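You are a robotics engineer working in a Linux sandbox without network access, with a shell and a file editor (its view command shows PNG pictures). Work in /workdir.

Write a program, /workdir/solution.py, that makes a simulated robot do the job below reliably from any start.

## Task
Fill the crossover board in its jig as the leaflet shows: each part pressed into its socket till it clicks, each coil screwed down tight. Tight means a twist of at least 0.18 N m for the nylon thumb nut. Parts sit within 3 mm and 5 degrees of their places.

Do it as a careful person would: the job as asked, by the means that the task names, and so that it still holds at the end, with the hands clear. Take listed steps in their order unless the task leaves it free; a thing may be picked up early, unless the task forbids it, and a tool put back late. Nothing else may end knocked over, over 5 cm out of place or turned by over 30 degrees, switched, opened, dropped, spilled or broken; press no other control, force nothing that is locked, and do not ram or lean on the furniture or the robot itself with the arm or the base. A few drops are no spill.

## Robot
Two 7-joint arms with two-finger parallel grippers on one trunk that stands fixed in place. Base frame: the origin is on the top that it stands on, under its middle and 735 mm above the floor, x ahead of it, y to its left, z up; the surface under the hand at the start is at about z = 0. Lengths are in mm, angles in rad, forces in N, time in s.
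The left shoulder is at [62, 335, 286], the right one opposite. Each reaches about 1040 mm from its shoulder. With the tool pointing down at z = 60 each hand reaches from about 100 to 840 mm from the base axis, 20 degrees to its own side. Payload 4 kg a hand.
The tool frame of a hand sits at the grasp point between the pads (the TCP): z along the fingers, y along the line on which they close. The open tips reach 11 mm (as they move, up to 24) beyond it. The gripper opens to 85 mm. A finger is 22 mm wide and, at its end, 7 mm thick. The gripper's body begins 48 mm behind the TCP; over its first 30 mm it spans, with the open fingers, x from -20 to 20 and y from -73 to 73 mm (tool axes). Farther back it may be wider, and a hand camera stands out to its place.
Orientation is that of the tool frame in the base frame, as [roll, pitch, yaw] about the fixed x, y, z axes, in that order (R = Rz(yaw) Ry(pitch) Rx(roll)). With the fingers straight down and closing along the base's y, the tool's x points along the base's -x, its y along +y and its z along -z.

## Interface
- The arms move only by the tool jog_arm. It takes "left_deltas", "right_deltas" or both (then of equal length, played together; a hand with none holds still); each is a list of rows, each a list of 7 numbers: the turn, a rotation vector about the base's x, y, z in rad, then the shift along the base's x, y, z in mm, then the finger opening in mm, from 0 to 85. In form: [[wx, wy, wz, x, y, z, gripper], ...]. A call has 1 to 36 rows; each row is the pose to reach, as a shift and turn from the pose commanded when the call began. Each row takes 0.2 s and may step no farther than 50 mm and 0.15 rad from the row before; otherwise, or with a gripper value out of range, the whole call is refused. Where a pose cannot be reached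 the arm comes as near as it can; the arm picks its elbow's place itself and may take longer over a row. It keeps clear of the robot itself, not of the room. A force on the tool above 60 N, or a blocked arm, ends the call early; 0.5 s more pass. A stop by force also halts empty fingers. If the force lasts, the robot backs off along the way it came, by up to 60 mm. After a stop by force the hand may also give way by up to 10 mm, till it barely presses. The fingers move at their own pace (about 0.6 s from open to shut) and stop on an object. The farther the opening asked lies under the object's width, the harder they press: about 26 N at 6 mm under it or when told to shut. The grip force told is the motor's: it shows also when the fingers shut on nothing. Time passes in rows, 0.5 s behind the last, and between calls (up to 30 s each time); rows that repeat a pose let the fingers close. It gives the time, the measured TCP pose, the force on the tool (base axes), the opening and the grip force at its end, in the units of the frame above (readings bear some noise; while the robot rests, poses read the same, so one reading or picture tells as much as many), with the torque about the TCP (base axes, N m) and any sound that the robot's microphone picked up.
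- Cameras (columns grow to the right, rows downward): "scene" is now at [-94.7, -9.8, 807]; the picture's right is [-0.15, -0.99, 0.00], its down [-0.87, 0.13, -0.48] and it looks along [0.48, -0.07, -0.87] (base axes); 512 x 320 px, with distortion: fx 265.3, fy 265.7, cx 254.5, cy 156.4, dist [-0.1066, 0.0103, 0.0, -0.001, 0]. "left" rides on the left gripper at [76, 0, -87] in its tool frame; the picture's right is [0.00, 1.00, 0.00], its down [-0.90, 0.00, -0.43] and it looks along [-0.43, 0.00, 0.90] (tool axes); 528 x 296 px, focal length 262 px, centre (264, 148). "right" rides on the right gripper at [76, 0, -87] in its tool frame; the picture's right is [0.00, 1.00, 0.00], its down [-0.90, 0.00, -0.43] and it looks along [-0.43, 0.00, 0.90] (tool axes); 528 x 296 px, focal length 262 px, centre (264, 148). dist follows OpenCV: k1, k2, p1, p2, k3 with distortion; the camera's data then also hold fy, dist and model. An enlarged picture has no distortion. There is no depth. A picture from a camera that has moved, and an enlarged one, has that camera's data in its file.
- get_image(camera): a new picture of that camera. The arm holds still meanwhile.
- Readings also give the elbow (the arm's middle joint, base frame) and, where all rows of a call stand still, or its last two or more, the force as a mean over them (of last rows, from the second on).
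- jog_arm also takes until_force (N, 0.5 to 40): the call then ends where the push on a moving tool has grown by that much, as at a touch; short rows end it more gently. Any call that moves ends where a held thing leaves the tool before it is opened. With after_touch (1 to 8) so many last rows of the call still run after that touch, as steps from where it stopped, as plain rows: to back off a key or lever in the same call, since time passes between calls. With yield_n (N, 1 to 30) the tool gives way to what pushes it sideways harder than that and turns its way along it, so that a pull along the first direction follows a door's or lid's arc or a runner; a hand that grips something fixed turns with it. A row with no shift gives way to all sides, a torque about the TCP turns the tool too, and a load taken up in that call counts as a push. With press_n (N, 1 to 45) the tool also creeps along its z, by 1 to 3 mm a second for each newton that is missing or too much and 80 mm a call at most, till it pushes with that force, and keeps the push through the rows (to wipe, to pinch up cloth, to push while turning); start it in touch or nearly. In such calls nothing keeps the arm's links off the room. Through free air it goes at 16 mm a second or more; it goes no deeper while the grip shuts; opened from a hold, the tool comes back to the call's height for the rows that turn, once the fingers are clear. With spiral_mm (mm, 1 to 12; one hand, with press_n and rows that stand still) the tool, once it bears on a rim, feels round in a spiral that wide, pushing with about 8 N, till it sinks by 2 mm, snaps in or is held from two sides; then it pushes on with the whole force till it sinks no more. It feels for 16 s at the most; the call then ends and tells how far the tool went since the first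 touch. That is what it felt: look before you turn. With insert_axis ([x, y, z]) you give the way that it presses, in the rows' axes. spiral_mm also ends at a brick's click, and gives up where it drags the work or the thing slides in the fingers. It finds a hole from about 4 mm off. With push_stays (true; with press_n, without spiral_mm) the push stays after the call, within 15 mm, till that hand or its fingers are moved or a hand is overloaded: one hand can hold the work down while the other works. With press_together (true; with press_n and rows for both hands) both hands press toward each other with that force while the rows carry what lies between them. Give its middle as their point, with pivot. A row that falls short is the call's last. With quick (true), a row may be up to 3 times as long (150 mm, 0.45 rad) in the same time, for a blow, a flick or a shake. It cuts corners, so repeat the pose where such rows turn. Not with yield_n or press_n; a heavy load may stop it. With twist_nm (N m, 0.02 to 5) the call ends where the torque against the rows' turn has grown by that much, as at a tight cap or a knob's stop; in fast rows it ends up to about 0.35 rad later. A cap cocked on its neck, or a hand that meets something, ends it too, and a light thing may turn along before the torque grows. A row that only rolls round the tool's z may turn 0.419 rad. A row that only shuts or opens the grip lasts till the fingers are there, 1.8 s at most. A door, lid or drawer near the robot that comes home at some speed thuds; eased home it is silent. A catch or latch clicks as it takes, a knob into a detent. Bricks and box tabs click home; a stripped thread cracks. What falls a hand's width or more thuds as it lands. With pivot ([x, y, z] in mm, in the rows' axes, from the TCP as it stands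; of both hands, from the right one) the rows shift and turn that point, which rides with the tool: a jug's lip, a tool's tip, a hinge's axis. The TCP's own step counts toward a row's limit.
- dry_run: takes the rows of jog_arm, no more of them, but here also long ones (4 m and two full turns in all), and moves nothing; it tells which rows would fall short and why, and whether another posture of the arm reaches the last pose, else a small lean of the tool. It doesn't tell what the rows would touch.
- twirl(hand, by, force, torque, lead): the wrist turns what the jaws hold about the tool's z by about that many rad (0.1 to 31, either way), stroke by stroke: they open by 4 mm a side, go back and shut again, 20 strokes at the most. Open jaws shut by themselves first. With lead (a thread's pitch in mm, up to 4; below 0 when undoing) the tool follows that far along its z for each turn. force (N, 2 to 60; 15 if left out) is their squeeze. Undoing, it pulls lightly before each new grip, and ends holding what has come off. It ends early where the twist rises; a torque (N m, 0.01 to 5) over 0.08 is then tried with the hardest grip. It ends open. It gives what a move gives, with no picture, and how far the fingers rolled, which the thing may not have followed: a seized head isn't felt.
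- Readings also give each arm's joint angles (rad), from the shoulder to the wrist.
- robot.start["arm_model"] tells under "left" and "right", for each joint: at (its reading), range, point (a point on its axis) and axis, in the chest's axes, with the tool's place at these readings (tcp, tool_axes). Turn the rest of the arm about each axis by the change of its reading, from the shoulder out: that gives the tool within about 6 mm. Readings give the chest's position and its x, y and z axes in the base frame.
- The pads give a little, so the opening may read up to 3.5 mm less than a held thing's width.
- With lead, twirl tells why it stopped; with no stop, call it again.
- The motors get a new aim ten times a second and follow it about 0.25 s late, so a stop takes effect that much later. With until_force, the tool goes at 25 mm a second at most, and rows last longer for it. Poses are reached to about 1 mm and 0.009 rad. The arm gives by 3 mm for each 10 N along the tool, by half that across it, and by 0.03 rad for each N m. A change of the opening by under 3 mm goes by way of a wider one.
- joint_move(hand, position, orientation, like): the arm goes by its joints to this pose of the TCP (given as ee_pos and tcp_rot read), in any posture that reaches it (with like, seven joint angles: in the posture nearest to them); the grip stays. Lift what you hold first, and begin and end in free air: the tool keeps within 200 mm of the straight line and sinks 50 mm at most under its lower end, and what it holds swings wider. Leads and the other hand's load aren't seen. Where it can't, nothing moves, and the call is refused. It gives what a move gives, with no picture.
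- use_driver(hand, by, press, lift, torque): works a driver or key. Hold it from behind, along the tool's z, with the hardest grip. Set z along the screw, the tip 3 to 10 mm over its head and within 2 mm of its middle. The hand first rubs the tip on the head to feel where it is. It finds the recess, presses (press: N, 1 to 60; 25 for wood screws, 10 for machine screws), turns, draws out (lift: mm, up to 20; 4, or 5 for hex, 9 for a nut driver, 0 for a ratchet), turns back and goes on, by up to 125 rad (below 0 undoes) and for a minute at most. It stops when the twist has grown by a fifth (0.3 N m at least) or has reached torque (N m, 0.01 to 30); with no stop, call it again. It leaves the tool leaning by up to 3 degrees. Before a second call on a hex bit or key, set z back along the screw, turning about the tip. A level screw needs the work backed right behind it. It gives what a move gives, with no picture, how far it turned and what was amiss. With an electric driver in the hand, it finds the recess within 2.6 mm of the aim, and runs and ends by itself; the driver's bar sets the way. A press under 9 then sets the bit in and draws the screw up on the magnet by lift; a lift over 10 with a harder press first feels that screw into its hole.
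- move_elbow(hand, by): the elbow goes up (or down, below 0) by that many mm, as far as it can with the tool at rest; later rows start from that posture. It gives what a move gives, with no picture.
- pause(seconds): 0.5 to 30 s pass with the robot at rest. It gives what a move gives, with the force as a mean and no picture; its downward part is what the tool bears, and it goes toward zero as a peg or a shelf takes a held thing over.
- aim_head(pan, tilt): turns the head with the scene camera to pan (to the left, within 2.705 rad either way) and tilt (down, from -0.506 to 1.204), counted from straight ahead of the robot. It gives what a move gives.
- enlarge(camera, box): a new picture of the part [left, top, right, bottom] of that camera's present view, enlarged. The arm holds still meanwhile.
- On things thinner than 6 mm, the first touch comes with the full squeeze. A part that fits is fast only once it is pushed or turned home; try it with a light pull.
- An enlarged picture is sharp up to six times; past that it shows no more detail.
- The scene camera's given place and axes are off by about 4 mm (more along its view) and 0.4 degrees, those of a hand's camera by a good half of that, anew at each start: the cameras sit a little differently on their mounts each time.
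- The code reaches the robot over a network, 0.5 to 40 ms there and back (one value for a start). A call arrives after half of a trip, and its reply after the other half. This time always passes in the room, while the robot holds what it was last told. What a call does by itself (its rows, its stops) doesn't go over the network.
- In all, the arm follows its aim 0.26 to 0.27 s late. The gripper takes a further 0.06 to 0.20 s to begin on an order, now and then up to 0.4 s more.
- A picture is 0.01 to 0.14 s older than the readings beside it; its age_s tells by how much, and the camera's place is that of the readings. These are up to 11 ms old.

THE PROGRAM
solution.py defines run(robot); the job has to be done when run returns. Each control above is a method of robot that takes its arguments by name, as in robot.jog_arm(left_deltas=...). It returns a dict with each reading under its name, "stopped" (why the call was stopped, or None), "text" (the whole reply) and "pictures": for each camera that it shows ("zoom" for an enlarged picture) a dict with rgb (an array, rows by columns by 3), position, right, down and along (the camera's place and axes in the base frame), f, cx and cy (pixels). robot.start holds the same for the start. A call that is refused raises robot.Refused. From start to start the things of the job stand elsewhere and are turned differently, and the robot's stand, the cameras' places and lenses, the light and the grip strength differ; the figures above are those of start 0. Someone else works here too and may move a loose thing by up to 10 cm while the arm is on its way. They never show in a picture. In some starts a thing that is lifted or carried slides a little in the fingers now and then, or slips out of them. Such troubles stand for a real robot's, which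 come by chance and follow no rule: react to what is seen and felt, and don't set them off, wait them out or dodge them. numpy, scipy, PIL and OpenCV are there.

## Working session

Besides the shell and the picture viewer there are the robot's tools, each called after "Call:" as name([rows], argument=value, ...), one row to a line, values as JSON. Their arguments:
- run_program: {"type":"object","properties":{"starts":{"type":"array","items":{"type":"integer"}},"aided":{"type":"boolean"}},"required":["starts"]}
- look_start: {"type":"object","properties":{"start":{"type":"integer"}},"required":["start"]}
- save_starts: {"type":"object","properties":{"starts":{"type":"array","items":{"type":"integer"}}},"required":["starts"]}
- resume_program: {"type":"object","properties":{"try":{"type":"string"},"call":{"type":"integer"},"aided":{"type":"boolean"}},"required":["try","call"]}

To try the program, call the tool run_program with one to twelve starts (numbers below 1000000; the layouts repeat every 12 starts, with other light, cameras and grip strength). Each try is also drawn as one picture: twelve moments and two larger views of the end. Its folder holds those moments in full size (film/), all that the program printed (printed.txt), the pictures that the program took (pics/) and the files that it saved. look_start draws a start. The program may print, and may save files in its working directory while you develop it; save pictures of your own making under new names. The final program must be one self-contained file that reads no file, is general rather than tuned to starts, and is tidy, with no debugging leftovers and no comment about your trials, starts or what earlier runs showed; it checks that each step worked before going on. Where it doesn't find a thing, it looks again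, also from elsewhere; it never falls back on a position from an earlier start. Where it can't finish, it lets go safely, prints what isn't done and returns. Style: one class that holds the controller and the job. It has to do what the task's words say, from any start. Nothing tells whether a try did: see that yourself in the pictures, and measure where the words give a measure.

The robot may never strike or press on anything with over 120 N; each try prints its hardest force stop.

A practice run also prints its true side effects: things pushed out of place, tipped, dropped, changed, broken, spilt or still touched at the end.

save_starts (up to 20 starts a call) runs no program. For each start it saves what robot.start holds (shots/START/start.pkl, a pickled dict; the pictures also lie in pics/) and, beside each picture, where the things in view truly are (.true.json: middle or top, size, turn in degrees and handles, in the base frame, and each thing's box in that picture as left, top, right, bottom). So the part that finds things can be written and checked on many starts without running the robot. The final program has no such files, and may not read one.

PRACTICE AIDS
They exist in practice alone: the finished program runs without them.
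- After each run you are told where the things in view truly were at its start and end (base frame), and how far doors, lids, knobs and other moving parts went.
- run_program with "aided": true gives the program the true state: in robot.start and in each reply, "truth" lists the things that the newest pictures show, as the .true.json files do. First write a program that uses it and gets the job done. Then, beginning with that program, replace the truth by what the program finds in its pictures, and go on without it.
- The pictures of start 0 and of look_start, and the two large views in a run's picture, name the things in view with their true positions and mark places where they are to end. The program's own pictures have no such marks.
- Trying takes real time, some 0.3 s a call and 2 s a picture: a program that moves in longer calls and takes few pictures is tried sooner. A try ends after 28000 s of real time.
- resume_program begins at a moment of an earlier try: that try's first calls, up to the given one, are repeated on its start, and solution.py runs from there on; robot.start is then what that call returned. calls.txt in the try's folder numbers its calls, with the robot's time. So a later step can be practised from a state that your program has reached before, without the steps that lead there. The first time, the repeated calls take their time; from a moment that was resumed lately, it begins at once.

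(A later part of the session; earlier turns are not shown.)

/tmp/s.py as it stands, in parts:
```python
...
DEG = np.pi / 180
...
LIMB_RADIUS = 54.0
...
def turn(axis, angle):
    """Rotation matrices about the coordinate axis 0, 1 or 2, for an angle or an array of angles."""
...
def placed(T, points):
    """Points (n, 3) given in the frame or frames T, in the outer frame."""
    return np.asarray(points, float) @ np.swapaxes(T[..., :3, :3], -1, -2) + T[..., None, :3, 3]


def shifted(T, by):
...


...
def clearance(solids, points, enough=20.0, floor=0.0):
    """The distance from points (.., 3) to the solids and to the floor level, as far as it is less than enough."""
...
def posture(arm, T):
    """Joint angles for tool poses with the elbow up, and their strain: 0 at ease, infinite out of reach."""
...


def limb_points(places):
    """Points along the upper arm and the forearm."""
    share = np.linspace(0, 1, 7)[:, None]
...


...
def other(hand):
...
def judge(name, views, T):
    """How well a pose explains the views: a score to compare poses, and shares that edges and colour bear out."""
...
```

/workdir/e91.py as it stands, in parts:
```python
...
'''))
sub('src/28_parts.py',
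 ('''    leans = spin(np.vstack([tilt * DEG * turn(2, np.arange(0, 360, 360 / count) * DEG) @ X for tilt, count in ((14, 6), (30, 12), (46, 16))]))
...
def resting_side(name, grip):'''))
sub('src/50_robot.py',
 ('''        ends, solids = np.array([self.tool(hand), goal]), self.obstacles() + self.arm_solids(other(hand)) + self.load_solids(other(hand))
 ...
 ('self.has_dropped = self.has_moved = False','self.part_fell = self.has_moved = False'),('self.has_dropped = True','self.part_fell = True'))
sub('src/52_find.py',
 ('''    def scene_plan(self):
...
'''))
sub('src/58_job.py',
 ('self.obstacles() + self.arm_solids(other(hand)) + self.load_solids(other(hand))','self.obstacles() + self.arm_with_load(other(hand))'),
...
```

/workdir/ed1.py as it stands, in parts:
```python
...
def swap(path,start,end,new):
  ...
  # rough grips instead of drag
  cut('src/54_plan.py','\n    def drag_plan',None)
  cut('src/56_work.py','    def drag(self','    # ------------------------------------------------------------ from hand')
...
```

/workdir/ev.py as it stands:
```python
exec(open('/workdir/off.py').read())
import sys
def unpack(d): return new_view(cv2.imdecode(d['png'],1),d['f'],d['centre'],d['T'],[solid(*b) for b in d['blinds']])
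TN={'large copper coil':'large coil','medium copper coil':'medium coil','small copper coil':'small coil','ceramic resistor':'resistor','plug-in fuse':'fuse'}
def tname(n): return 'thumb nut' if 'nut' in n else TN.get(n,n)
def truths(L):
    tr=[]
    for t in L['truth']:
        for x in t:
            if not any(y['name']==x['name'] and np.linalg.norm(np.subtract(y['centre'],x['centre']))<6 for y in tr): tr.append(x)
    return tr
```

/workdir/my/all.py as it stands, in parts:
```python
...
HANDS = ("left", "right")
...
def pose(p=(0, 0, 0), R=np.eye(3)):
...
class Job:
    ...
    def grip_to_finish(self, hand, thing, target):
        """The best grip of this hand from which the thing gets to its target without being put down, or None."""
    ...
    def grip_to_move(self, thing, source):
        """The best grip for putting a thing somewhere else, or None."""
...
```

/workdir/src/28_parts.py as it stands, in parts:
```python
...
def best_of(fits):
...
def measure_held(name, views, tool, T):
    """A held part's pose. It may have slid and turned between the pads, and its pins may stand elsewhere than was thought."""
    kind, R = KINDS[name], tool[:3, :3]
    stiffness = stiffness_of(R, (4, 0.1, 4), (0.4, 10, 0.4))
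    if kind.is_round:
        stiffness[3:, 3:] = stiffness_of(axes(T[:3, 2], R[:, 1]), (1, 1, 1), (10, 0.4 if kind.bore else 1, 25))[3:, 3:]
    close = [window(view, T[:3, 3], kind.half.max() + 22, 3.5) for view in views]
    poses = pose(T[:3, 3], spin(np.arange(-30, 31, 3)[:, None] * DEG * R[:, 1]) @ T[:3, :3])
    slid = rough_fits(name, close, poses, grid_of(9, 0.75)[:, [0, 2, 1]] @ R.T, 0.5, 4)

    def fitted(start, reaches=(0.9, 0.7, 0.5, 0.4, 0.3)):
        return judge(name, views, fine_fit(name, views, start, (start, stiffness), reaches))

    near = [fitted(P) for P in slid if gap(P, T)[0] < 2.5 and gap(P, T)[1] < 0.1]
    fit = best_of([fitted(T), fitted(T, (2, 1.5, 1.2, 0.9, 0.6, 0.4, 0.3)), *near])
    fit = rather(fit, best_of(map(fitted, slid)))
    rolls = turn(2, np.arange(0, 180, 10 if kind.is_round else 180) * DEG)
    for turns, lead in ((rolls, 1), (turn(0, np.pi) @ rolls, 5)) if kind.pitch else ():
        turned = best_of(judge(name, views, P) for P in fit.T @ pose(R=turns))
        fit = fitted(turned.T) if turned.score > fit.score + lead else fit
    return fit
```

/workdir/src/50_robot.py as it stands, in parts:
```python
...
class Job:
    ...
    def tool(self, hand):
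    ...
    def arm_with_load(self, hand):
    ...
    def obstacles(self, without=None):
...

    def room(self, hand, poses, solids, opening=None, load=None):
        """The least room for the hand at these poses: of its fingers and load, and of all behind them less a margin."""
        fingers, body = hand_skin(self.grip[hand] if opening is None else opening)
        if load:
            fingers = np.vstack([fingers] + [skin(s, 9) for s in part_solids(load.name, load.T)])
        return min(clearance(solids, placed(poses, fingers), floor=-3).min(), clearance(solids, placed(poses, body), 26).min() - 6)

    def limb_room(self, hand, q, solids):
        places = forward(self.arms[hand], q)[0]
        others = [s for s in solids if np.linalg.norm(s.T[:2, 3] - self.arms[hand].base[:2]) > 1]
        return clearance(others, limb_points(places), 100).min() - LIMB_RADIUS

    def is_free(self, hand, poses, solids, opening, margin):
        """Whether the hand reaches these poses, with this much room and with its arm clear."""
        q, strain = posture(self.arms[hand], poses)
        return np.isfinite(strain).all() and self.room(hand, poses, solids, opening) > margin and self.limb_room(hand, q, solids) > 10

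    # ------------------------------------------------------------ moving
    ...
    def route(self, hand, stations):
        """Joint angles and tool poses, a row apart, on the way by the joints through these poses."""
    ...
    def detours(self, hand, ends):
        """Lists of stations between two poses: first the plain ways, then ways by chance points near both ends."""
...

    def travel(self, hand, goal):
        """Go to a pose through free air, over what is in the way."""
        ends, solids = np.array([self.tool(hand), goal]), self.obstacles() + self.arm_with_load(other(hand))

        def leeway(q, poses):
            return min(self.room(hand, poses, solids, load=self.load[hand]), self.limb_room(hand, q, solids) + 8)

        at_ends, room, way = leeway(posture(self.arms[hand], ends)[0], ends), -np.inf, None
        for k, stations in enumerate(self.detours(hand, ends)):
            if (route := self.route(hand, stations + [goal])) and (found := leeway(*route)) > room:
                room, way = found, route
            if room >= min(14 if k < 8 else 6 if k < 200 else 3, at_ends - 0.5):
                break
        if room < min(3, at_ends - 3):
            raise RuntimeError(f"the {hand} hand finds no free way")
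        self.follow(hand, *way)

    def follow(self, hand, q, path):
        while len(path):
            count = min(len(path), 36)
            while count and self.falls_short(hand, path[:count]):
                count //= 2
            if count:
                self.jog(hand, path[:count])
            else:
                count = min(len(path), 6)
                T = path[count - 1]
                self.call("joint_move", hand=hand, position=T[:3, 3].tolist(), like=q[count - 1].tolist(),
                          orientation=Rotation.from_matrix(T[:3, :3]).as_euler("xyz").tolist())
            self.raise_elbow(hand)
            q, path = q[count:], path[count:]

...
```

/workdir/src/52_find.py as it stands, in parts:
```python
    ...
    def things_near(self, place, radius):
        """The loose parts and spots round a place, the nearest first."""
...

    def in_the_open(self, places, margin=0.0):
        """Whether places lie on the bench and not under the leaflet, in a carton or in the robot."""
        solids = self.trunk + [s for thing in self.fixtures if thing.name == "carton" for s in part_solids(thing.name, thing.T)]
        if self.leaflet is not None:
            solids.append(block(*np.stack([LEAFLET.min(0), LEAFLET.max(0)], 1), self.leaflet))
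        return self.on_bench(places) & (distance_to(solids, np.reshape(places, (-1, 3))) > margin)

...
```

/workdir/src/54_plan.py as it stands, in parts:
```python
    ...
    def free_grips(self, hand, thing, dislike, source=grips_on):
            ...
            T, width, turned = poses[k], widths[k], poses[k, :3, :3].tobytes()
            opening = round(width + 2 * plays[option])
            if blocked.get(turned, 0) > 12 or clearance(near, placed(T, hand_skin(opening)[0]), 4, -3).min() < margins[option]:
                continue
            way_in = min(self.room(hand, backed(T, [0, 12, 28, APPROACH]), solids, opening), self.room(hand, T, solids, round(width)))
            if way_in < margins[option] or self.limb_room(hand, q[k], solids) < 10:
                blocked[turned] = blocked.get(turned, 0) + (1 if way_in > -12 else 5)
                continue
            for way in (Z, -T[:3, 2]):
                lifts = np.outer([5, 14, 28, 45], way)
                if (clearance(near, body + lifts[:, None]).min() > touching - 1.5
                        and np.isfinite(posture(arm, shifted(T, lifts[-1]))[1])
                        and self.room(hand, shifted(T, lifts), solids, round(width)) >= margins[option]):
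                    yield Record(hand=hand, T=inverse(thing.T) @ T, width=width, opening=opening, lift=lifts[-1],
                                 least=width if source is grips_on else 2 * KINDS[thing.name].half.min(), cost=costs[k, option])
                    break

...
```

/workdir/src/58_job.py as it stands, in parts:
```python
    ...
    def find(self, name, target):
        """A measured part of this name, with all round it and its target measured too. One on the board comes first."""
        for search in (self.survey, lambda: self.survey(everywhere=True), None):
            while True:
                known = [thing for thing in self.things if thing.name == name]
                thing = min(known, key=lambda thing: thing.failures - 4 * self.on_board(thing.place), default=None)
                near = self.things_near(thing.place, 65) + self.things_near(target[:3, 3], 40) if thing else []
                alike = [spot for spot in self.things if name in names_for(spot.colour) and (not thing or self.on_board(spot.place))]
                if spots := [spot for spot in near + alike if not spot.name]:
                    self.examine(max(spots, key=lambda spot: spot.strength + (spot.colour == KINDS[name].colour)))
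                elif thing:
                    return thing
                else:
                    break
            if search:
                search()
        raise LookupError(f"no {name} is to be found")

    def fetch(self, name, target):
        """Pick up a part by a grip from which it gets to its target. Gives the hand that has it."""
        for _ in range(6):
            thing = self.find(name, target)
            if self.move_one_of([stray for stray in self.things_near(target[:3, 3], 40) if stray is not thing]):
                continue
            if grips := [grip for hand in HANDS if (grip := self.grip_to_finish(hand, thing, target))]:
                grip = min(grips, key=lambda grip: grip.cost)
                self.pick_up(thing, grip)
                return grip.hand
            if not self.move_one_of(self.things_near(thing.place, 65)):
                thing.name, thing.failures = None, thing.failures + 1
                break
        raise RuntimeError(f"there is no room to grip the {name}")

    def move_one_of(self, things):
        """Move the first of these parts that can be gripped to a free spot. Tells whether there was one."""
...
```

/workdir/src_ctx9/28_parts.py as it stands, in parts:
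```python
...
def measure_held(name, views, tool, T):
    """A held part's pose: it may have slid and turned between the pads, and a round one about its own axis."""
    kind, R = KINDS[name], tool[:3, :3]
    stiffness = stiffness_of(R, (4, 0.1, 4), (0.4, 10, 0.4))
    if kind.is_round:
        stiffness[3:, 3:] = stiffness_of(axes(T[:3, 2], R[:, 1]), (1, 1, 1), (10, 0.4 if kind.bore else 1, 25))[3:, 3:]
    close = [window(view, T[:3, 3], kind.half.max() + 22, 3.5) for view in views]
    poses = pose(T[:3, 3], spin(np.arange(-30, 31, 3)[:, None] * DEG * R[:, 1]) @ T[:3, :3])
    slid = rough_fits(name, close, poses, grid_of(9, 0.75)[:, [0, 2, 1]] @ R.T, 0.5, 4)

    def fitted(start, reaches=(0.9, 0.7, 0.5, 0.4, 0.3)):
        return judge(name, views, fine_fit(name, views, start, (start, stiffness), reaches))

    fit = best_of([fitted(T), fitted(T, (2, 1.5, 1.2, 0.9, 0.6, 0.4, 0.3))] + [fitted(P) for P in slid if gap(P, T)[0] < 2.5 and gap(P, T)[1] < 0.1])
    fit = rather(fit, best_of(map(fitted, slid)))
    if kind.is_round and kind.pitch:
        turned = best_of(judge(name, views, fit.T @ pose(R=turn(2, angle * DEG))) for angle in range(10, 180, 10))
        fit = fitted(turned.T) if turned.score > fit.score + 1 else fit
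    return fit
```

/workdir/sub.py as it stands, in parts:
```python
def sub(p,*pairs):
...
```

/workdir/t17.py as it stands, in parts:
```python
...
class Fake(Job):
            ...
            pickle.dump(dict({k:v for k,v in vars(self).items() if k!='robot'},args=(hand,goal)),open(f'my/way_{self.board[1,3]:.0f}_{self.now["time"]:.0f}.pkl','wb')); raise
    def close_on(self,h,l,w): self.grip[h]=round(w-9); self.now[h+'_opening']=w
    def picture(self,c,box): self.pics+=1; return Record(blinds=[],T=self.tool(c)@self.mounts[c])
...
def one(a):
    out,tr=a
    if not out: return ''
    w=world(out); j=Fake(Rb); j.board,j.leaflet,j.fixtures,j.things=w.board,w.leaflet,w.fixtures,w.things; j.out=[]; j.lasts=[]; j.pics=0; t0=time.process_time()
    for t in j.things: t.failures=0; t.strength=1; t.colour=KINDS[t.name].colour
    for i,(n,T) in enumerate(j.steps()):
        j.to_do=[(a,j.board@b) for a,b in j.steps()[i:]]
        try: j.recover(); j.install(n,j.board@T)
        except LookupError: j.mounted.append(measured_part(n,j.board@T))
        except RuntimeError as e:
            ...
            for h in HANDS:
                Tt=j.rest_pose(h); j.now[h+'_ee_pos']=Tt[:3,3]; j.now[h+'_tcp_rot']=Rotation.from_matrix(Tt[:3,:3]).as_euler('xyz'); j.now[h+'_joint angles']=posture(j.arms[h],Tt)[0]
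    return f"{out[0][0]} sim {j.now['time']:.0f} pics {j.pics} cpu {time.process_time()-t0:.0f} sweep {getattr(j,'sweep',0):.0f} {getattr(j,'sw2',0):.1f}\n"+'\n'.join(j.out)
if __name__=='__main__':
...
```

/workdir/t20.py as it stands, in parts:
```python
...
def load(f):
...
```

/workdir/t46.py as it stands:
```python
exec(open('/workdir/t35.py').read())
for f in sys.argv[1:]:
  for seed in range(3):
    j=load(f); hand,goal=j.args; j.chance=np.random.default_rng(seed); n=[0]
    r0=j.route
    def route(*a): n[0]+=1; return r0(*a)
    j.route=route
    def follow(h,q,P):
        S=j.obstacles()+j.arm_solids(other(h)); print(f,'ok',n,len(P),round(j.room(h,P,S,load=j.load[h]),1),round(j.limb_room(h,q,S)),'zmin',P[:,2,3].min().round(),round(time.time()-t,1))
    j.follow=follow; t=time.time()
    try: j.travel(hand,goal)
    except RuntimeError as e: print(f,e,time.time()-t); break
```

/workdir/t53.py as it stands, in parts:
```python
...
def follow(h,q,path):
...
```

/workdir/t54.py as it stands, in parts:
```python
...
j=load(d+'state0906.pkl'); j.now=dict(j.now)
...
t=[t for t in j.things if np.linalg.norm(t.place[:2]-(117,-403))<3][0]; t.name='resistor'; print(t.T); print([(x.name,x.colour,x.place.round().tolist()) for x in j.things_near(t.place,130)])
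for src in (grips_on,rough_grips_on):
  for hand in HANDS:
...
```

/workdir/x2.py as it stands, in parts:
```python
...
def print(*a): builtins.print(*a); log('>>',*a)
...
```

```bash
cd /workdir && sed -i '/os.path.exists/d' t54.py && OMP_NUM_THREADS=1 python t54.py
```

```text
[[   0.99   -0.     -0.16  117.02]
 [  -0.16   -0.     -0.99 -403.48]
 [   0.      1.     -0.      5.5 ]
 [   0.      0.      0.      1.  ]]
[('resistor', 'white', [117.0, -403.0, 5.0]), (None, 'coil', [174.0, -436.0, 20.0]), (None, 'grey', [186.0, -385.0, 10.0]), (None, 'white', [170.0, -496.0, 10.0])]
grips_on left 750 270 250
    [-0.07 -0.4  -0.91  1.   -0.2   0.  ] [-40.6 -25.7   0.9  30. ]
    [-0.07 -0.4  -0.91 -1.    0.2  -0.  ] [-40.6 -25.7   0.   30. ]
    [-0.14 -0.85 -0.5   1.   -0.2   0.  ] [-47.3  46.    1.6  30. ]
    [-0.12 -0.73 -0.67  1.   -0.2   0.  ] [-51.5  46.    1.6  30. ]
    [-0.12 -0.73 -0.67 -1.    0.2  -0.  ] [-51.5  46.    1.6  30. ]
    [ 0.58 -0.1  -0.81  0.2   1.    0.  ] [-51.7 -16.    0.5  22. ]
grips_on right 750 51 48
    [ 0.1   0.58 -0.81 -1.    0.2  -0.  ] [-4.  46.   1.6 30. ]
    [-0.58  0.1  -0.81 -0.2  -1.   -0.  ] [-6.3 46.   0.8 22. ]
    [ 0.12  0.73 -0.67 -1.    0.2  -0.  ] [-9.6 46.   0.  30. ]
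    [-0.73  0.12 -0.67 -0.2  -1.   -0.  ] [-11.1  46.    0.   22. ]
    [ 0.14  0.85 -0.5  -1.    0.2  -0.  ] [-27.4  46.    0.   30. ]
    [-0.85  0.14 -0.5  -0.2  -1.   -0.  ] [-29.2  46.    0.   22. ]
rough_grips_on left 2374 916 904
    [-0.56 -0.32 -0.77  0.5  -0.9   0.  ] [-8.6 46.   0.  34. ]
    [-0.56 -0.32 -0.77 -0.5   0.9   0.  ] [-8.6 46.   0.  34. ]
    [-0.19 -0.11 -0.98 -0.1  -1.    0.1 ] [-11.2   3.5   0.4  23. ]
    [-0.21 -0.07 -0.98 -0.3  -0.9   0.1 ] [-13.4   0.2   0.9  27. ]
    [-0.38 -0.32 -0.87  0.6  -0.8   0.  ] [-17.3  46.    0.   34. ]
    [-0.3  -0.17 -0.94  0.5  -0.9   0.  ] [-17.8  28.5   0.1  34. ]
rough_grips_on right 2374 46 44
    [ 0.35  0.55 -0.76 -0.9   0.4  -0.1 ] [ 0.1 46.   1.5 34. ]
    [ 0.25  0.6  -0.76 -1.    0.3  -0.1 ] [-1.2 46.   0.9 32. ]
    [ 0.14  0.64 -0.76 -1.    0.1  -0.1 ] [-1.8 46.   0.5 32. ]
    [ 0.03  0.65 -0.76 -1.   -0.1  -0.1 ] [-2.1 46.   0.2 34. ]
    [-0.6   0.22 -0.77 -0.3  -0.9   0.  ] [-2.4 46.   0.2 26. ]
    [-0.56  0.32 -0.77 -0.5  -0.9   0.  ] [-2.6 46.   0.1 30. ]
[-3.05 -2.2  -3.05  0.03 -3.05 -2.04 -3.05] [3.05 2.2  3.05 2.53 3.05 2.04 3.05]
```

```bash
cd /workdir && sed -i 's/^for src in (grips_on,rough_grips_on):/j.things=[x for x in j.things if x.name or np.linalg.norm(x.place-t.place)>145]\nfor src in (grips_on,rough_grips_on):/' t54.py && cat >> t54.py <<'EOF'
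j.to_do=[]
for h in HANDS: print(h,j.grip_to_finish(h,t,j.board@pose((0,-38,8))))
print(j.grip_to_move(t,grips_on))
EOF
OMP_NUM_THREADS=1 python t54.py; grep -n "scan\|examine" runs/026_start69/log.txt | cut -c1-330 | head -70
```

```text
[[   0.99   -0.     -0.16  117.02]
 [  -0.16   -0.     -0.99 -403.48]
 [   0.      1.     -0.      5.5 ]
 [   0.      0.      0.      1.  ]]
[('resistor', 'white', [117.0, -403.0, 5.0]), (None, 'coil', [174.0, -436.0, 20.0]), (None, 'grey', [186.0, -385.0, 10.0]), (None, 'white', [170.0, -496.0, 10.0])]
grips_on left 750 270 250
    [-0.07 -0.4  -0.91  1.   -0.2   0.  ] [-40.6 -25.7   0.9  30. ]
    [-0.07 -0.4  -0.91 -1.    0.2  -0.  ] [-40.6 -25.7   0.   30. ]
    [-0.14 -0.85 -0.5   1.   -0.2   0.  ] [-47.3  46.    1.6  30. ]
    [-0.12 -0.73 -0.67  1.   -0.2   0.  ] [-51.5  46.    1.6  30. ]
    [-0.12 -0.73 -0.67 -1.    0.2  -0.  ] [-51.5  46.    1.6  30. ]
    [ 0.58 -0.1  -0.81  0.2   1.    0.  ] [-51.7 -16.    0.5  22. ]
grips_on right 750 51 48
    [ 0.1   0.58 -0.81 -1.    0.2  -0.  ] [ 6.8 46.   1.6 30. ]
    [-0.58  0.1  -0.81 -0.2  -1.   -0.  ] [ 4.6 46.   0.8 22. ]
    [ 0.12  0.73 -0.67 -1.    0.2  -0.  ] [ 1.2 46.   0.  30. ]
    [-0.73  0.12 -0.67 -0.2  -1.   -0.  ] [-11.1  46.    0.   22. ]
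    [ 0.14  0.85 -0.5  -1.    0.2  -0.  ] [-27.4  46.    0.   30. ]
    [-0.85  0.14 -0.5  -0.2  -1.   -0.  ] [-29.2  46.    0.   22. ]
rough_grips_on left 2374 916 904
    [-0.56 -0.32 -0.77  0.5  -0.9   0.  ] [-8.6 46.   0.  34. ]
    [-0.56 -0.32 -0.77 -0.5   0.9   0.  ] [-8.6 46.   0.  34. ]
    [-0.19 -0.11 -0.98 -0.1  -1.    0.1 ] [-11.2   3.5   0.4  23. ]
    [-0.21 -0.07 -0.98 -0.3  -0.9   0.1 ] [-13.4   0.2   0.9  27. ]
    [-0.38 -0.32 -0.87  0.6  -0.8   0.  ] [-17.3  46.    0.   34. ]
    [-0.3  -0.17 -0.94  0.5  -0.9   0.  ] [-17.8  28.5   0.1  34. ]
rough_grips_on right 2374 46 44
    [-0.09  0.49 -0.87 -1.   -0.2   0.  ] [ 4.9 46.   1.6 34. ]
    [-0.22  0.46 -0.86 -1.   -0.2   0.1 ] [ 4.9 46.   1.6 35. ]
    [-0.17  0.47 -0.87 -0.9  -0.3   0.  ] [ 4.9 46.   1.6 34. ]
    [-0.11  0.63 -0.77 -1.   -0.2   0.  ] [ 4.9 46.   0.1 34. ]
    [ 0.32  0.56 -0.77 -0.9   0.5   0.  ] [ 4.9 46.   1.3 34. ]
    [-0.41  0.49 -0.77 -0.8  -0.6   0.  ] [ 4.9 46.   0.1 34. ]
[-3.05 -2.2  -3.05  0.03 -3.05 -2.04 -3.05] [3.05 2.2  3.05 2.53 3.05 2.04 3.05]
left None
right None
namespace(hand='right', T=array([[-0.  , -1.  ,  0.  ,  0.  ],
       [-0.59,  0.  , -0.81, 21.31],
       [ 0.81,  0.  , -0.59,  8.06],
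       [ 0.  ,  0.  ,  0.  ,  1.  ]]), width=np.float64(30.0), opening=40, lift=array([ 0.,  0., 45.]), least=np.float64(30.0), cost=np.float64(2.5339437072480244))
1:  81 scan [ 217. -629.   10.] [('white', [116.0, -405.0]), ('white', [69.0, -563.0]), ('grey', [305.0, -599.0]), ('grey', [144.0, -416.0]), ('grey', [294.0, -619.0])]
2:  84 scan [ 348. -698.   10.] []
3:  96 scan [-48. 194.  10.] [('blue', [109.0, -80.0]), ('blue', [50.0, -93.0]), ('blue', [-46.0, -92.0])]
5:  102 examine coil [ 22. 153.  20.] [0] ['medium coil q0.62 s74 c0.97 w119 [ 16.5 154.8  10. ] up[0. 0. 1.]']
6:  115 examine coil [383. 241.  20.] [0] ['large coil q0.67 s79 c0.98 w118 [380.6 237.6  12. ] up[ 0. -0.  1.]']
21:  196 scan [ 17. 155.  10.] [('coil', [102.0, 195.0]), ('coil', [57.0, 37.0]), ('blue', [79.0, -73.0]), ('blue', [79.0, -32.0]), ('white', [329.0, -36.0]), ('grey', [130.0, 235.0])]
23:  202 examine coil [ 17. 155.  10.] [0] []
24:  210 examine coil [102. 195.  20.] [0] ['medium coil q0.65 s77 c0.97 w119 [ 99.2 194.8  10. ] up[0. 0. 1.]']
25:  221 examine grey [130. 235.  10.] [0] []
35:  273 examine coil [ 396. -235.   20.] [0] ['small coil q0.55 s66 c0.84 w120 [ 399.  -239.1    8.5] up[-0.  0.  1.]']
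44:  333 examine white [ 116. -405.   10.] [0] ['resistor q0.60 s67 c0.56 w112 [ 116.9 -403.5    5.5] up[-0.  1. -0.]']
45:  348 examine white [155. -40.  10.] [0] ['resistor q0.68 s75 c0.70 w111 [154.8 -40.6   5.5] up[ 0.  1. -0.]']
46:  362 examine white [356. -30.  10.] [0] ['resistor q0.63 s65 c0.63 w103 [355.3 -31.    5.5] up[ 0.  1. -0.]']
47:  374 examine white [ 398. -378.   10.] [0] ['thumb nut q0.67 s88 c0.69 w132 [ 400.9 -376.9    7. ] up[-0. -0.  1.]']
61:  590 examine white [  69. -563.   10.] [0] ['thumb nut q0.69 s91 c0.78 w133 [  67.6 -565.     7. ] up[ 0. -0.  1.]']
67:  651 examine white [ 45. 155.   7.] [0] ['thumb nut q0.71 s94 c0.86 w133 [ 44.4 155.8   7. ] up[-0. -0.  1.]']
78:  841 examine white [329. -36.  10.] [0] ['grey terminal block q0.55 s67 c0.63 w121 [329.3 -35.6   7. ] up[-0.  1.  0.]']
79:  859 examine grey [ 305. -599.   10.] [0] ['grey terminal block q0.52 s63 c0.62 w121 [ 308.6 -600.8    7. ] up[0. 1. 0.]']
80:  875 examine grey [160. -75.  10.] [0] []
81:  898 examine grey [622. -39.  10.] [0] []
82:  923 examine grey [ 184. -386.   10.] [0] []
83:  933 examine grey [ 144. -416.   10.] [0] []
84:  942 examine grey [ 294. -619.   10.] [0] []
85:  958 scan [ 217. -629.   10.] [('grey', [287.0, -616.0]), ('grey', [145.0, -415.0])]
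86:  962 scan [ 347. -697.   10.] [('coil', [174.0, -436.0]), ('white', [203.0, -607.0]), ('white', [172.0, -584.0]), ('white', [201.0, -560.0])]
87:  975 scan [-48. 194.  10.] []
88:  990 examine white [ 203. -607.   10.] [0, np.float64(12.157417144171871)] []
89:  1000 examine white [ 172. -584.   10.] [0, np.float64(12.157417144171871)] []
90:  1013 examine white [ 201. -560.   10.] [np.float64(12.157417144171871)] []
91:  1022 examine grey [ 186. -385.   10.] [0] []
92:  1048 examine grey [622. -39.  10.] [0] []
93:  1073 examine grey [160. -75.  10.] [0] []
94:  1088 examine grey [ 287. -616.   10.] [0] []
95:  1100 examine grey [ 145. -415.   10.] [0] []
96:  1115 scan [ 159. -626.   10.] []
97:  1123 scan [251. 111.  10.] [('white', [-54.0, -81.0]), ('grey', [198.0, 163.0])]
98:  1136 scan [  43. -188.   10.] [('white', [159.0, -301.0]), ('grey', [173.0, -131.0])]
99:  1143 scan [ 344. -642.   10.] [('coil', [136.0, -379.0]), ('white', [201.0, -607.0]), ('white', [171.0, -587.0])]
100:  1153 scan [ 90. 249.  10.] []
101:  1158 scan [364. 245.  10.] [('grey', [157.0, 258.0])]
102:  1167 scan [  20. -421.   10.] []
103:  1173 scan [ 408. -213.   10.] [('grey', [174.0, -320.0]), ('grey', [550.0, 26.0]), ('grey', [110.0, -246.0]), ('grey', [530.0, 12.0])]
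104:  1180 scan [ 211. -732.   10.] [('coil', [-47.0, -523.0]), ('blue', [287.0, -497.0]), ('white', [171.0, -615.0]), ('white', [269.0, -496.0]), ('white', [170.0, -496.0]), ('white', [265.0, -615.0])]
105:  1190 examine white [ 159. -301.   10.] [0] ['thumb nut q0.61 s82 c0.62 w133 [ 154.2 -300.5    7. ] up[0. 0. 1.]']
106:  1205 examine yellow [  98. -272.   10.] [0] ['yellow capacitor q0.67 s97 c0.94 w145 [  96.3 -272.8    9. ] up[-0.  1.  0.]']
107:  1215 examine coil [ 146. -278.   20.] [0] []
108:  1223 examine grey [ 174. -320.   10.] [0] []
109:  1238 examine coil [ 119. -300.   20.] [0] []
116:  1281 examine white [345. 200.   7.] [0] ['thumb nut q0.69 s91 c0.78 w132 [344.4 199.5   7. ] up[-0.  0.  1.]']
128:  1499 examine coil [ 136. -379.   20.] [0] []
132:  1512 examine grey [160. -75.  10.] [0] []
133:  1525 examine blue [109. -80.  10.] [0] []
149:  1614 examine coil [317. -24.  20.] [0] []
165:  1707 examine white [ 117. -403.    6.] [0] ['resistor q0.62 s69 c0.58 w112 [ 117.  -403.5    5.5] up[ 0.  1. -0.]']
169:  1722 examine white [ 117. -403.    5.] [0] ['resistor q0.61 s69 c0.58 w112 [ 117.  -403.4    5.5] up[ 0.  1. -0.]']
173:  1738 examine white [ 117. -403.    5.] [0] ['resistor q0.61 s69 c0.57 w112 [ 117.  -403.4    5.5] up[ 0.  1. -0.]']
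177:  1753 examine white [ 117. -403.    5.] [0] ['resistor q0.60 s67 c0.57 w112 [ 117.  -403.6    5.5] up[ 0.  1. -0.]']
181:  1768 examine white [ 117. -404.    6.] [0] ['resistor q0.59 s67 c0.53 w112 [ 117.3 -403.4    5.5] up[0. 1. 0.]']
185:  1784 examine white [ 117. -403.    6.] [0] ['resistor q0.61 s69 c0.58 w112 [ 117.  -403.5    5.5] up[ 0.  1. -0.]']
189:  1799 examine white [ 117. -403.    5.] [0] ['resistor q0.59 s67 c0.56 w112 [ 117.  -403.5    5.5] up[ 0.  1. -0.]']
193:  1815 examine white [ 117. -404.    6.] [0] ['resistor q0.62 s69 c0.59 w112 [ 117.  -403.5    5.5] up[-0.  1. -0.]']
197:  1832 examine red [ 151. -113.   10.] [0] ['red capacitor q0.73 s79 c0.95 w109 [ 152.2 -113.1    5.5] up[-0.  1.  0.]']
198:  1839 examine grey [ 173. -131.   10.] [0] []
212:  1909 examine red [390.  20.  16.] [0] ['red capacitor q0.70 s81 c0.97 w117 [369.8   9.7  13. ] up[-1. -0. -0.]']
228:  2000 examine red [363. 121.  10.] [0] ['red capacitor q0.71 s80 c0.93 w113 [364.  121.2   5.5] up[-0.  1.  0.]']
244:  2106 examine grey [ 110. -246.   10.] [0] []
255:  2156 examine yellow [375. 185.   9.] [0] ['yellow capacitor q0.67 s88 c0.91 w131 [369.5 186.1   9. ] up[ 0.  1. -0.]']
261:  2203 scan [370. 186.   9.] [('coil', [363.0, 213.0]), ('grey', [346.0, -16.0])]
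263:  2210 examine yellow [370. 186.   9.] [0] ['yellow capacitor q0.74 s99 c0.95 w133 [369.3 185.9  11.2] up[ 0.   1.  -0.1]']
264:  2218 examine coil [363. 213.  20.] [0] []
```

```bash
cd /workdir && grep -B6 -A7 "closed to 22" runs/026_start67/log.txt | cut -c1-230; echo; grep -B9 -A3 "handed over" runs/026_start71/log.txt | cut -c1-230; echo; grep -h "held" runs/026_start*/log.txt | awk '{for(i=1;i<=NF;i++) if($i~/17[0-9]\.|180\./){print;break}}' | cut -c1-200; grep -h stands_out runs/026_start*/log.txt | awk '{print $2}' | sort -g | sed -n '1,4p;$p' | tr '\n' ' '; grep -h stands_out runs/026_start*/log.txt | awk '{print $2}' | sort -g | tail -8 | tr '\n' ' '; grep -c "twirl" runs/026_start*/log.txt | tr '\n' ' '; grep -h twirl runs/026_start*/log.txt | sed 's/.*op[0-9.]* //' | cut -c1-200 | sed 's/[0-9.]\+/N/g' | sort | uniq -c; OMP_NUM_THREADS=1 python sh.py 5 330 runs/026_start69/d1867.5_held.pkl runs/026_start69/d1882.9_held.pkl $(ls runs/026_start67/d10[0-9][0-9].*_pick.pkl runs/026_start67/d10[0-9][0-9].*_held.pkl 2>/dev/null) runs/026_start69/d0177.1_pick.pkl
```

```text
    stands_out 1.0068165086735519 
1032 #407 real1589 INSTALL resistor [315. -94.  29.]
  1032 #407 pick resistor left [435. 360.   6.] c1.2 tilt0 play5 X grip[ 0.   19.31 -0.  ] z[ 0. -1.  0.]
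    in left d[ 0.25  0.49 -0.27] r[ 0.09  0.29 -0.42]
    closed left 30.0 21.8 0.1 [-0.8, 0.7, -0.3]
    ['install', 'plug_in', 'fetch', 'pick_up', 'pick_up', 'close_on', 'close_on']
>> Trouble at 1052 s: the left hand closed to 22 mm on a width of 30 mm.
  1058 scan [435. 360.   6.] [('coil', [227.0, 125.0]), ('white', [484.0, 295.0]), ('grey', [345.0, 237.0]), ('grey', [356.0, 262.0]), ('grey', [275.0, 220.0])]
1058 #424 real1621 INSTALL resistor [315. -94.  29.]
  1058 #424 pick resistor right [455. -38.   6.] c0.9 tilt12 play5 X grip[ 0.   21.08 -4.48] z[-0.   -0.98  0.21]
    in right d[ 0.58  0.64 -0.54] r[ 0.01 -0.09 -0.05]
    closed right 30.0 30.0 28.7 [0.2, 0.4, 0.3]
    held resistor q0.43 s29 c0.16 w68 2 vs prior (tool) [-0.01 -0.03  0.18] [-0.04  1.03 -0.18] 
    in left d[-0.59  0.09  0.73] r[-0.12  0.06 -0.12]

    2015 #1128 jog_arm left {'press_n': 16, 'insert_axis': [0, 0, -1]} F[-3.0, 6.2, 14.5] p[267.4, -242.4, 52.0] op13.9 []
    stands_out -0.6038489928938766 
2018 #1132 real3117 INSTALL grey terminal block [ 267. -330.   29.]
  2027 examine grey [108. 184.  10.] [0] ['grey terminal block q0.60 s71 c0.90 w119 [107.7 185.6   7. ] up[ 0.  1. -0.]']
  2027 #1140 pick grey terminal block right [108. 186.   7.] c5.4 tilt12 play5 X grip[  0.    20.14 -11.05] z[-0.   -0.98 -0.21]
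    in right d[0.57 0.11 0.34] r[-0.18 -0.49  0.14]
    closed right 21.0 20.7 39.4 [-0.4, -0.3, 0.3]
    held grey terminal block q0.31 s24 c0.00 w76 2 vs prior (tool) [-0.36  0.09  0.16] [0.1  3.55 0.03] 
    ['install', 'plug_in', 'hand_over', 'present']
>> Trouble at 2078 s: the grey terminal block can't be handed over.
  2078 set_aside right grey terminal block
    2092 #1169 jog_arm right {'until_force': 4} F[0.0, -0.3, 1.8] p[404.3, 58.2, 27.5] op20.7 ["stopped in row 16 (right hand): the force on the tool changed by as much as was asked; the commanded pose now lies on the row's line, 
    at [410.17  64.9    7.  ]

    held red capacitor q0.60 s46 c0.99 w77 3 vs prior (tool) [-0.17 -0.23 -0.17] [179.65  -0.86   2.  ] 
-1.7339606856029413 -1.5868952950788398 -1.4896957707489733 -1.4229939748342169 inf 1.2219463938748447 1.3623805198044998 1.4321650842019054 inf inf inf inf inf runs/026_start64/log.txt:8 runs/026_start65/log.txt:10 runs/026_start66/log.txt:6 runs/026_start67/log.txt:9 runs/026_start68/log.txt:7 runs/026_start69/log.txt:7 runs/026_start70/log.txt:9 runs/026_start71/log.txt:8 runs/026_start72/log.txt:6 runs/026_start73/log.txt:10 runs/026_start74/log.txt:5 runs/026_start75/log.txt:10      36 ['fingers rolled: N', 'strokes: N', 'stopped: the twist at the wrist rose to the torque asked for']
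     47 ['fingers rolled: N', 'strokes: N']
      6 {'dry_run': [N, N, N], 'jog_arm': [N, N, N], 'aim_head': [N, N, N], 'pause': [N, N, N], 'enlarge': [N, N, N], 'move_elbow': [N, N, N], 'twirl': [N, N, N]}
      3 {'dry_run': [N, N, N], 'jog_arm': [N, N, N], 'aim_head': [N, N, N], 'pause': [N, N, N], 'enlarge': [N, N, N], 'twirl': [N, N, N], 'move_elbow': [N, N, N]}
      3 {'dry_run': [N, N, N], 'jog_arm': [N, N, N], 'move_elbow': [N, N, N], 'aim_head': [N, N, N], 'pause': [N, N, N], 'enlarge': [N, N, N], 'twirl': [N, N, N]}
```

View /workdir/my/a.png

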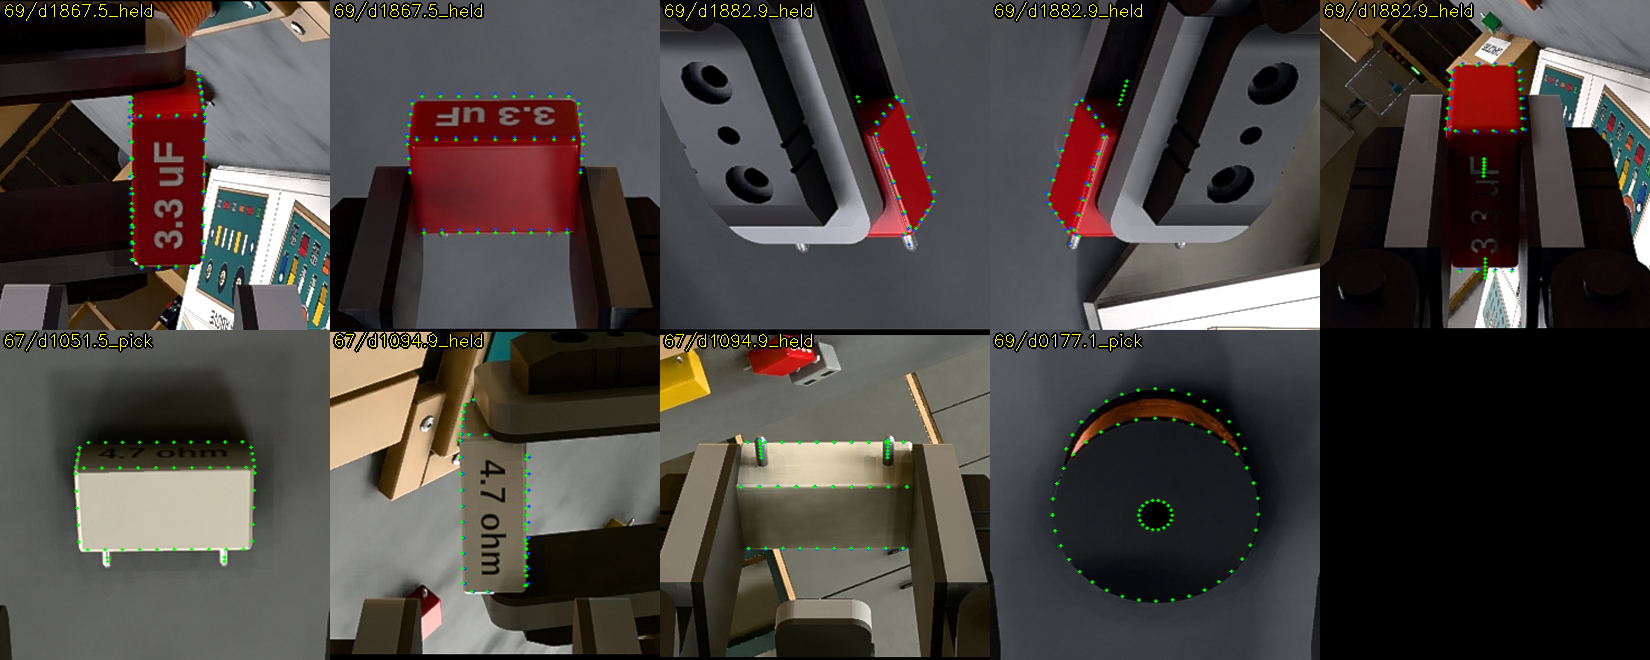

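```bash
cd /workdir && cat > e92.py <<'EOF'
from ed1 import *
swap('src/28_parts.py','    rolls = turn(2, np.arange(0, 180, 10 if',None,'''    if kind.is_round and kind.pitch:
        rolls = turn(2, np.arange(0, 180, 10) * DEG)
        for turns, lead in ((rolls, 1), (turn(0, np.pi) @ rolls, 5)):
            turned = best_of(judge(name, views, P) for P in fit.T @ pose(R=turns))
            fit = fitted(turned.T) if turned.score > fit.score + lead else fit
    return fit
''')
sub('src/28_parts.py',('and its pins may stand elsewhere than was thought."""','and a round one may have its pins elsewhere."""'))
sub('src/50_robot.py',
('''    def room(self, hand, poses, solids, opening=None, load=None):
        """The least room for the hand at these poses: of its fingers and load, and of all behind them less a margin."""
''','''    def rooms(self, hand, poses, solids, opening=None, load=None):
        """The room for the hand at each of these poses: of its fingers and load, and of all behind them less a margin."""
'''),
('''        return min(clearance(solids, placed(poses, fingers), floor=-3).min(), clearance(solids, placed(poses, body), 26).min() - 6)
''','''        return np.minimum(clearance(solids, placed(poses, fingers), floor=-3).min(-1),
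                          clearance(solids, placed(poses, body), 26).min(-1) - 6)

    def room(self, hand, poses, solids, opening=None, load=None):
        return self.rooms(hand, poses, solids, opening, load).min()
'''),
('limb_points(places), 100).min() - LIMB_RADIUS','limb_points(places), 100).min(-1) - LIMB_RADIUS'),
('''        return np.isfinite(strain).all() and self.room(hand, poses, solids, opening) > margin and self.limb_room(hand, q, solids) > 10
''','''        return (np.isfinite(strain).all() and self.room(hand, poses, solids, opening) > margin
                and self.limb_room(hand, q, solids).min() > 10)
'''))
swap('src/50_robot.py','    def travel(self','    def follow(self','''    def leeways(self, hand, q, poses, solids):
        """At each pose: the room of the hand, the room of the arm, and the hand's height over parts that may lie unseen."""
        overhead = self.rooms(hand, shifted(poses, -30 * Z), [], load=self.load[hand])
        return np.c_[self.rooms(hand, poses, solids, load=self.load[hand]), self.limb_room(hand, q, solids) + 8, np.maximum(overhead, 4)]

    def travel(self, hand, goal):
        """Go to a pose through free air, over what is in the way. Only near a tight end may the way be as tight."""
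        ends, solids = np.array([self.tool(hand), goal]), self.obstacles() + self.arm_with_load(other(hand))
        at_ends = self.leeways(hand, posture(self.arms[hand], ends)[0], ends, solids)

        def least_room(q, poses):
            away = np.maximum(np.linalg.norm(poses[:, None, :3, 3] - ends[:, :3, 3], axis=-1, keepdims=True) - 60, 0)
            leeways = self.leeways(hand, q, poses, solids)
            return leeways[leeways < (at_ends + 0.2 * away).min(1) - 0.5].min(initial=np.inf)

        room, way = -np.inf, None
        for k, stations in enumerate(self.detours(hand, ends)):
            if (route := self.route(hand, stations + [goal])) and (found := least_room(*route)) > room:
                room, way = found, route
            if room >= (14 if k < 8 else 6 if k < 200 else 3):
                break
        if room < min(3, at_ends.min() - 3):
            raise RuntimeError(f"the {hand} hand finds no free way")
        self.follow(hand, *way)

''')
sub('src/54_plan.py',('''            for way in (Z, -T[:3, 2]):
''','''            for way in sorted((Z, -T[:3, 2]), key=lambda way: -clearance(near, body + 14 * way, 4).min()):
'''))
sub('src/58_job.py',
('''                near = self.things_near(thing.place, 65) + self.things_near(target[:3, 3], 40) if thing else []
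''','''                near = self.things_round(thing) + self.things_near(target[:3, 3], 40) if thing else []
'''),
('self.move_one_of(self.things_near(thing.place, 65))','self.move_one_of(self.things_round(thing))'))
sub('src/52_find.py',('''    def in_the_open(self''','''    def things_round(self, thing):
        """A thing and what may hinder a grip on it; the circle widens when grips on it keep failing."""
        return self.things_near(thing.place, 65 + 40 * np.clip(thing.failures - 1, 0, 2))

    def in_the_open(self'''))
EOF
python e92.py && cat src/*.py > /tmp/s.py && python t50.py && cat src/*.py > solution.py && head -3 ev.py | cut -c1-200 && OMP_NUM_THREADS=1 python t53.py | tail -22 && OMP_NUM_THREADS=1 python t46.py $(ls runs/025_start52/way*.pkl | head -1)
```

```text
unused top ['run']
unused methods ['__init__']
unused attrs set()
unused record fields set()
2118 lines; >140: 0 >130: 19 >120: 74
exec(open('/workdir/off.py').read())
import sys
def unpack(d): return new_view(cv2.imdecode(d['png'],1),d['f'],d['centre'],d['T'],[solid(*b) for b in d['blinds']])
 [   0.      0.      0.      1.  ]]
strain (array([ 1.49,  0.52, -0.  ,  2.46,  0.13,  0.79,  0.04]), array(1.15))
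[[ -0.8    0.17   0.57 353.57]
 [  0.14   0.98  -0.1  188.15]
 [ -0.58  -0.    -0.81  26.72]
 [  0.     0.     0.     1.  ]] [375.07 184.89   9.  ]
[  94. -251.  129.] [ 0.05 -0.58 -0.81] lowest [ 113. -255.  103.] q [1.49 0.38 0.   2.42 0.11 0.96 0.07] limb low 380.0
[ 109. -218.  124.] [ 0.08 -0.55 -0.83] lowest [ 127. -219.   98.] q [1.48 0.41 0.   2.35 0.16 0.97 0.15] limb low 381.0
[ 125. -183.  118.] [ 0.12 -0.52 -0.85] lowest [ 143. -181.   92.] q [1.47 0.44 0.   2.27 0.2  0.97 0.23] limb low 380.0
[ 142. -149.  114.] [ 0.15 -0.49 -0.86] lowest [ 159. -145.   87.] q [1.47 0.47 0.   2.2  0.25 0.98 0.31] limb low 380.0
[ 159. -114.  110.] [ 0.19 -0.45 -0.87] lowest [ 175. -108.   83.] q [1.46 0.51 0.   2.12 0.29 0.99 0.39] limb low 380.0
[177. -81. 107.] [ 0.23 -0.42 -0.88] lowest [192. -72.  80.] q [1.45 0.54 0.   2.05 0.34 0.99 0.47] limb low 379.0
[196. -47. 105.] [ 0.27 -0.38 -0.89] lowest [210. -37.  78.] q [1.44 0.57 0.   1.97 0.39 1.   0.55] limb low 379.0
[215. -13. 105.] [ 0.31 -0.34 -0.89] lowest [229.  -2.  78.] q [1.43 0.61 0.   1.9  0.43 1.   0.63] limb low 379.0
[235.  20. 105.] [ 0.35 -0.3  -0.89] lowest [248.  33.  78.] q [1.42 0.64 0.   1.82 0.48 1.01 0.72] limb low 380.0
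[256.  53. 107.] [ 0.39 -0.27 -0.88] lowest [268.  67.  80.] q [1.41 0.67 0.   1.74 0.53 1.02 0.8 ] limb low 380.0
[277.  85. 110.] [ 0.43 -0.23 -0.87] lowest [270.  67.  83.] q [1.4  0.71 0.   1.66 0.57 1.02 0.89] limb low 380.0
[299. 116. 114.] [ 0.47 -0.19 -0.86] lowest [294.  98.  88.] q [1.39 0.74 0.   1.58 0.62 1.03 0.97] limb low 380.0
[322. 147. 120.] [ 0.52 -0.15 -0.84] lowest [320. 129.  93.] q [1.38 0.78 0.   1.5  0.67 1.04 1.06] limb low 381.0
[345. 177. 127.] [ 0.56 -0.12 -0.82] lowest [345. 158. 101.] q [1.37 0.82 0.   1.41 0.72 1.04 1.15] limb low 381.0
[354. 189. 105.] [ 0.58 -0.1  -0.81] lowest [362. 206.  79.] q [1.36 0.87 0.   1.4  0.76 1.01 1.14] limb low 356.0
[354. 188.  67.] [ 0.57 -0.1  -0.81] lowest [362. 205.  41.] q [ 1.36  0.93 -0.    1.41  0.8   0.95  1.08] limb low 318.0Traceback (most recent call last):
  File "/workdir/t46.py", line 11, in <module>
    try: j.travel(hand,goal)
         ~~~~~~~~^^^^^^^^^^^
  File "/workdir/my/all.py", line 1364, in travel
    self.follow(hand, *way)
    ~~~~~~~~~~~^^^^^^^^^^^^
  File "/workdir/t46.py", line 9, in follow
    S=j.obstacles()+j.arm_solids(other(h)); print(f,'ok',n,len(P),round(j.room(h,P,S,load=j.load[h]),1),round(j.limb_room(h,q,S)),'zmin',P[:,2,3].min().round(),round(time.time()-t,1))
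                                                                                                        ~~~~~^^^^^^^^^^^^^^^^^^^^
TypeError: type numpy.ndarray doesn't define __round__ method
```

```bash
cd /workdir && sed -i 's/round(j.limb_room(h,q,S))/round(j.limb_room(h,q,S).min())/' t46.py && OMP_NUM_THREADS=1 python t46.py $(ls runs/025_start52/way*.pkl | head -1); tail -4 t17.py | cut -c1-250; python - <<'EOF'
s=open('/workdir/t17.py').read()
if 'def follow' not in s:
    s=s.replace("    def close_on(self,h,l,w)","""    def follow(self,h,q,path):
        ends=np.array([self.tool(h),path[-1]]); far=np.linalg.norm(path[:,None,:3,3]-ends[:,:3,3],axis=-1).min(1)>110
        if far.any():
            L=self.leeways(h,q[far],path[far],self.obstacles()+self.arm_with_load(other(h))).min(0); self.lee=np.minimum(getattr(self,'lee',99),L)
        super().follow(h,q,path)
    def close_on(self,h,l,w)""").replace("pics {j.pics} cpu","lee {j.lee.round()} pics {j.pics} cpu")
    open('/workdir/t17.py','w').write(s)
EOF
time OMP_NUM_THREADS=1 timeout 560 python t17.py 0 1 2 3 4 5 6 7
```

```text
runs/025_start52/way0291.pkl ok [76] 38 7.8 35 zmin 80.0 1.9
runs/025_start52/way0291.pkl ok [64] 44 7.8 35 zmin 80.0 1.7
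runs/025_start52/way0291.pkl ok [73] 41 7.8 35 zmin 80.0 1.9
                Tt=j.rest_pose(h); j.now[h+'_ee_pos']=Tt[:3,3]; j.now[h+'_tcp_rot']=Rotation.from_matrix(Tt[:3,:3]).as_euler('xyz'); j.now[h+'_joint angles']=posture(j.arms[h],Tt)[0]
    return f"{out[0][0]} sim {j.now['time']:.0f} pics {j.pics} cpu {time.process_time()-t0:.0f} sweep {getattr(j,'sweep',0):.0f} {getattr(j,'sw2',0):.1f}\n"+'\n'.join(j.out)
if __name__=='__main__':
    for s in Pool(2).imap(one,[R[int(a)] for a in sys.argv[1:]] or R): print(s,flush=True)
runs/011_start12 sim 919 lee [14. 54. 16.] pics 90 cpu 96 sweep 20 0.4
  aside left thumb nut from [ 146. -374.] [410.  85.   7.] up [0. 0. 1.]
  aside left resistor from [ 163. -324.] [410.  85.   6.] up [0. 1. 0.]
runs/013_start13 sim 818 lee [14. 54. 15.] pics 82 cpu 87 sweep 20 0.2
  aside right grey terminal block from [461. 168.] [410. 145.   7.] up [0. 1. 0.]
  aside right grey terminal block from [  33. -457.] [155. -95.   7.] up [0. 1. 0.]
runs/013_start14 sim 1080 lee [14. 54. 16.] pics 99 cpu 159 sweep 20 0.3
  aside right thumb nut from [ 121. -506.] [155.  -0.   7.] up [0. 0. 1.]
  aside right yellow capacitor from [ 441. -300.] [395. 120.   9.] up [0. 1. 0.]
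  aside right grey terminal block from [482. 237.] [410. 150.   7.] up [0. 1. 0.]

runs/013_start16 sim 970 lee [15. 54. 15.] pics 90 cpu 98 sweep 20 0.5
  aside left green terminal block from [ 299. -282.] [425. 120.   7.] up [0. 1. 0.]
  aside left grey terminal block from [434. 378.] [425. 120.   7.] up [0. 1. 0.]
runs/013_start17 sim 1097 lee [14. 54. 18.] pics 105 cpu 121 sweep 20 0.6
  aside left thumb nut from [ 171. -325.] [396. 190.   7.] up [0. 0. 1.]
  aside left resistor from [474. 230.] [411. 205.   6.] up [0. 1. 0.]
  aside right resistor from [  75. -440.] [395.  55.   6.] up [0. 1. 0.]
  aside left red capacitor from [ 182. -172.] [411. 205.   6.] up [0. 1. 0.]
  aside left grey terminal block from [ 205. -256.] [410.  70.   7.] up [0. 1. 0.]
runs/013_start18 sim 776 lee [14. 54. 20.] pics 76 cpu 67 sweep 20 0.4

runs/013_start19 sim 1041 lee [14. 54. 16.] pics 99 cpu 99 sweep 20 0.6
  aside left thumb nut from [ 181. -324.] [185.  40.   7.] up [0. 0. 1.]
  aside right red capacitor from [326. 272.] [155.  -5.   6.] up [0. 1. 0.]
  aside left grey terminal block from [ 215. -282.] [155. -95.   7.] up [0. 1. 0.]
real	6m56.849s
user	12m9.140s
sys	0m1.549s
```

```bash
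cd /workdir && cat src/*.py > solution.py && cp solution.py final_v1.py && python -c "import ast;ast.parse(open('solution.py').read())" && grep -n "open(\|pickle\|truth" solution.py
```

```text
1485:    def in_the_open(self, places, margin=0.0):
1504:            if not same and self.in_the_open(spot.place)[0]:
1538:        places = places[self.in_the_open(places, 25) & (distance_to(board_solids(self.board), places) > 25)]
1713:        places = places[self.in_the_open(places)]
```

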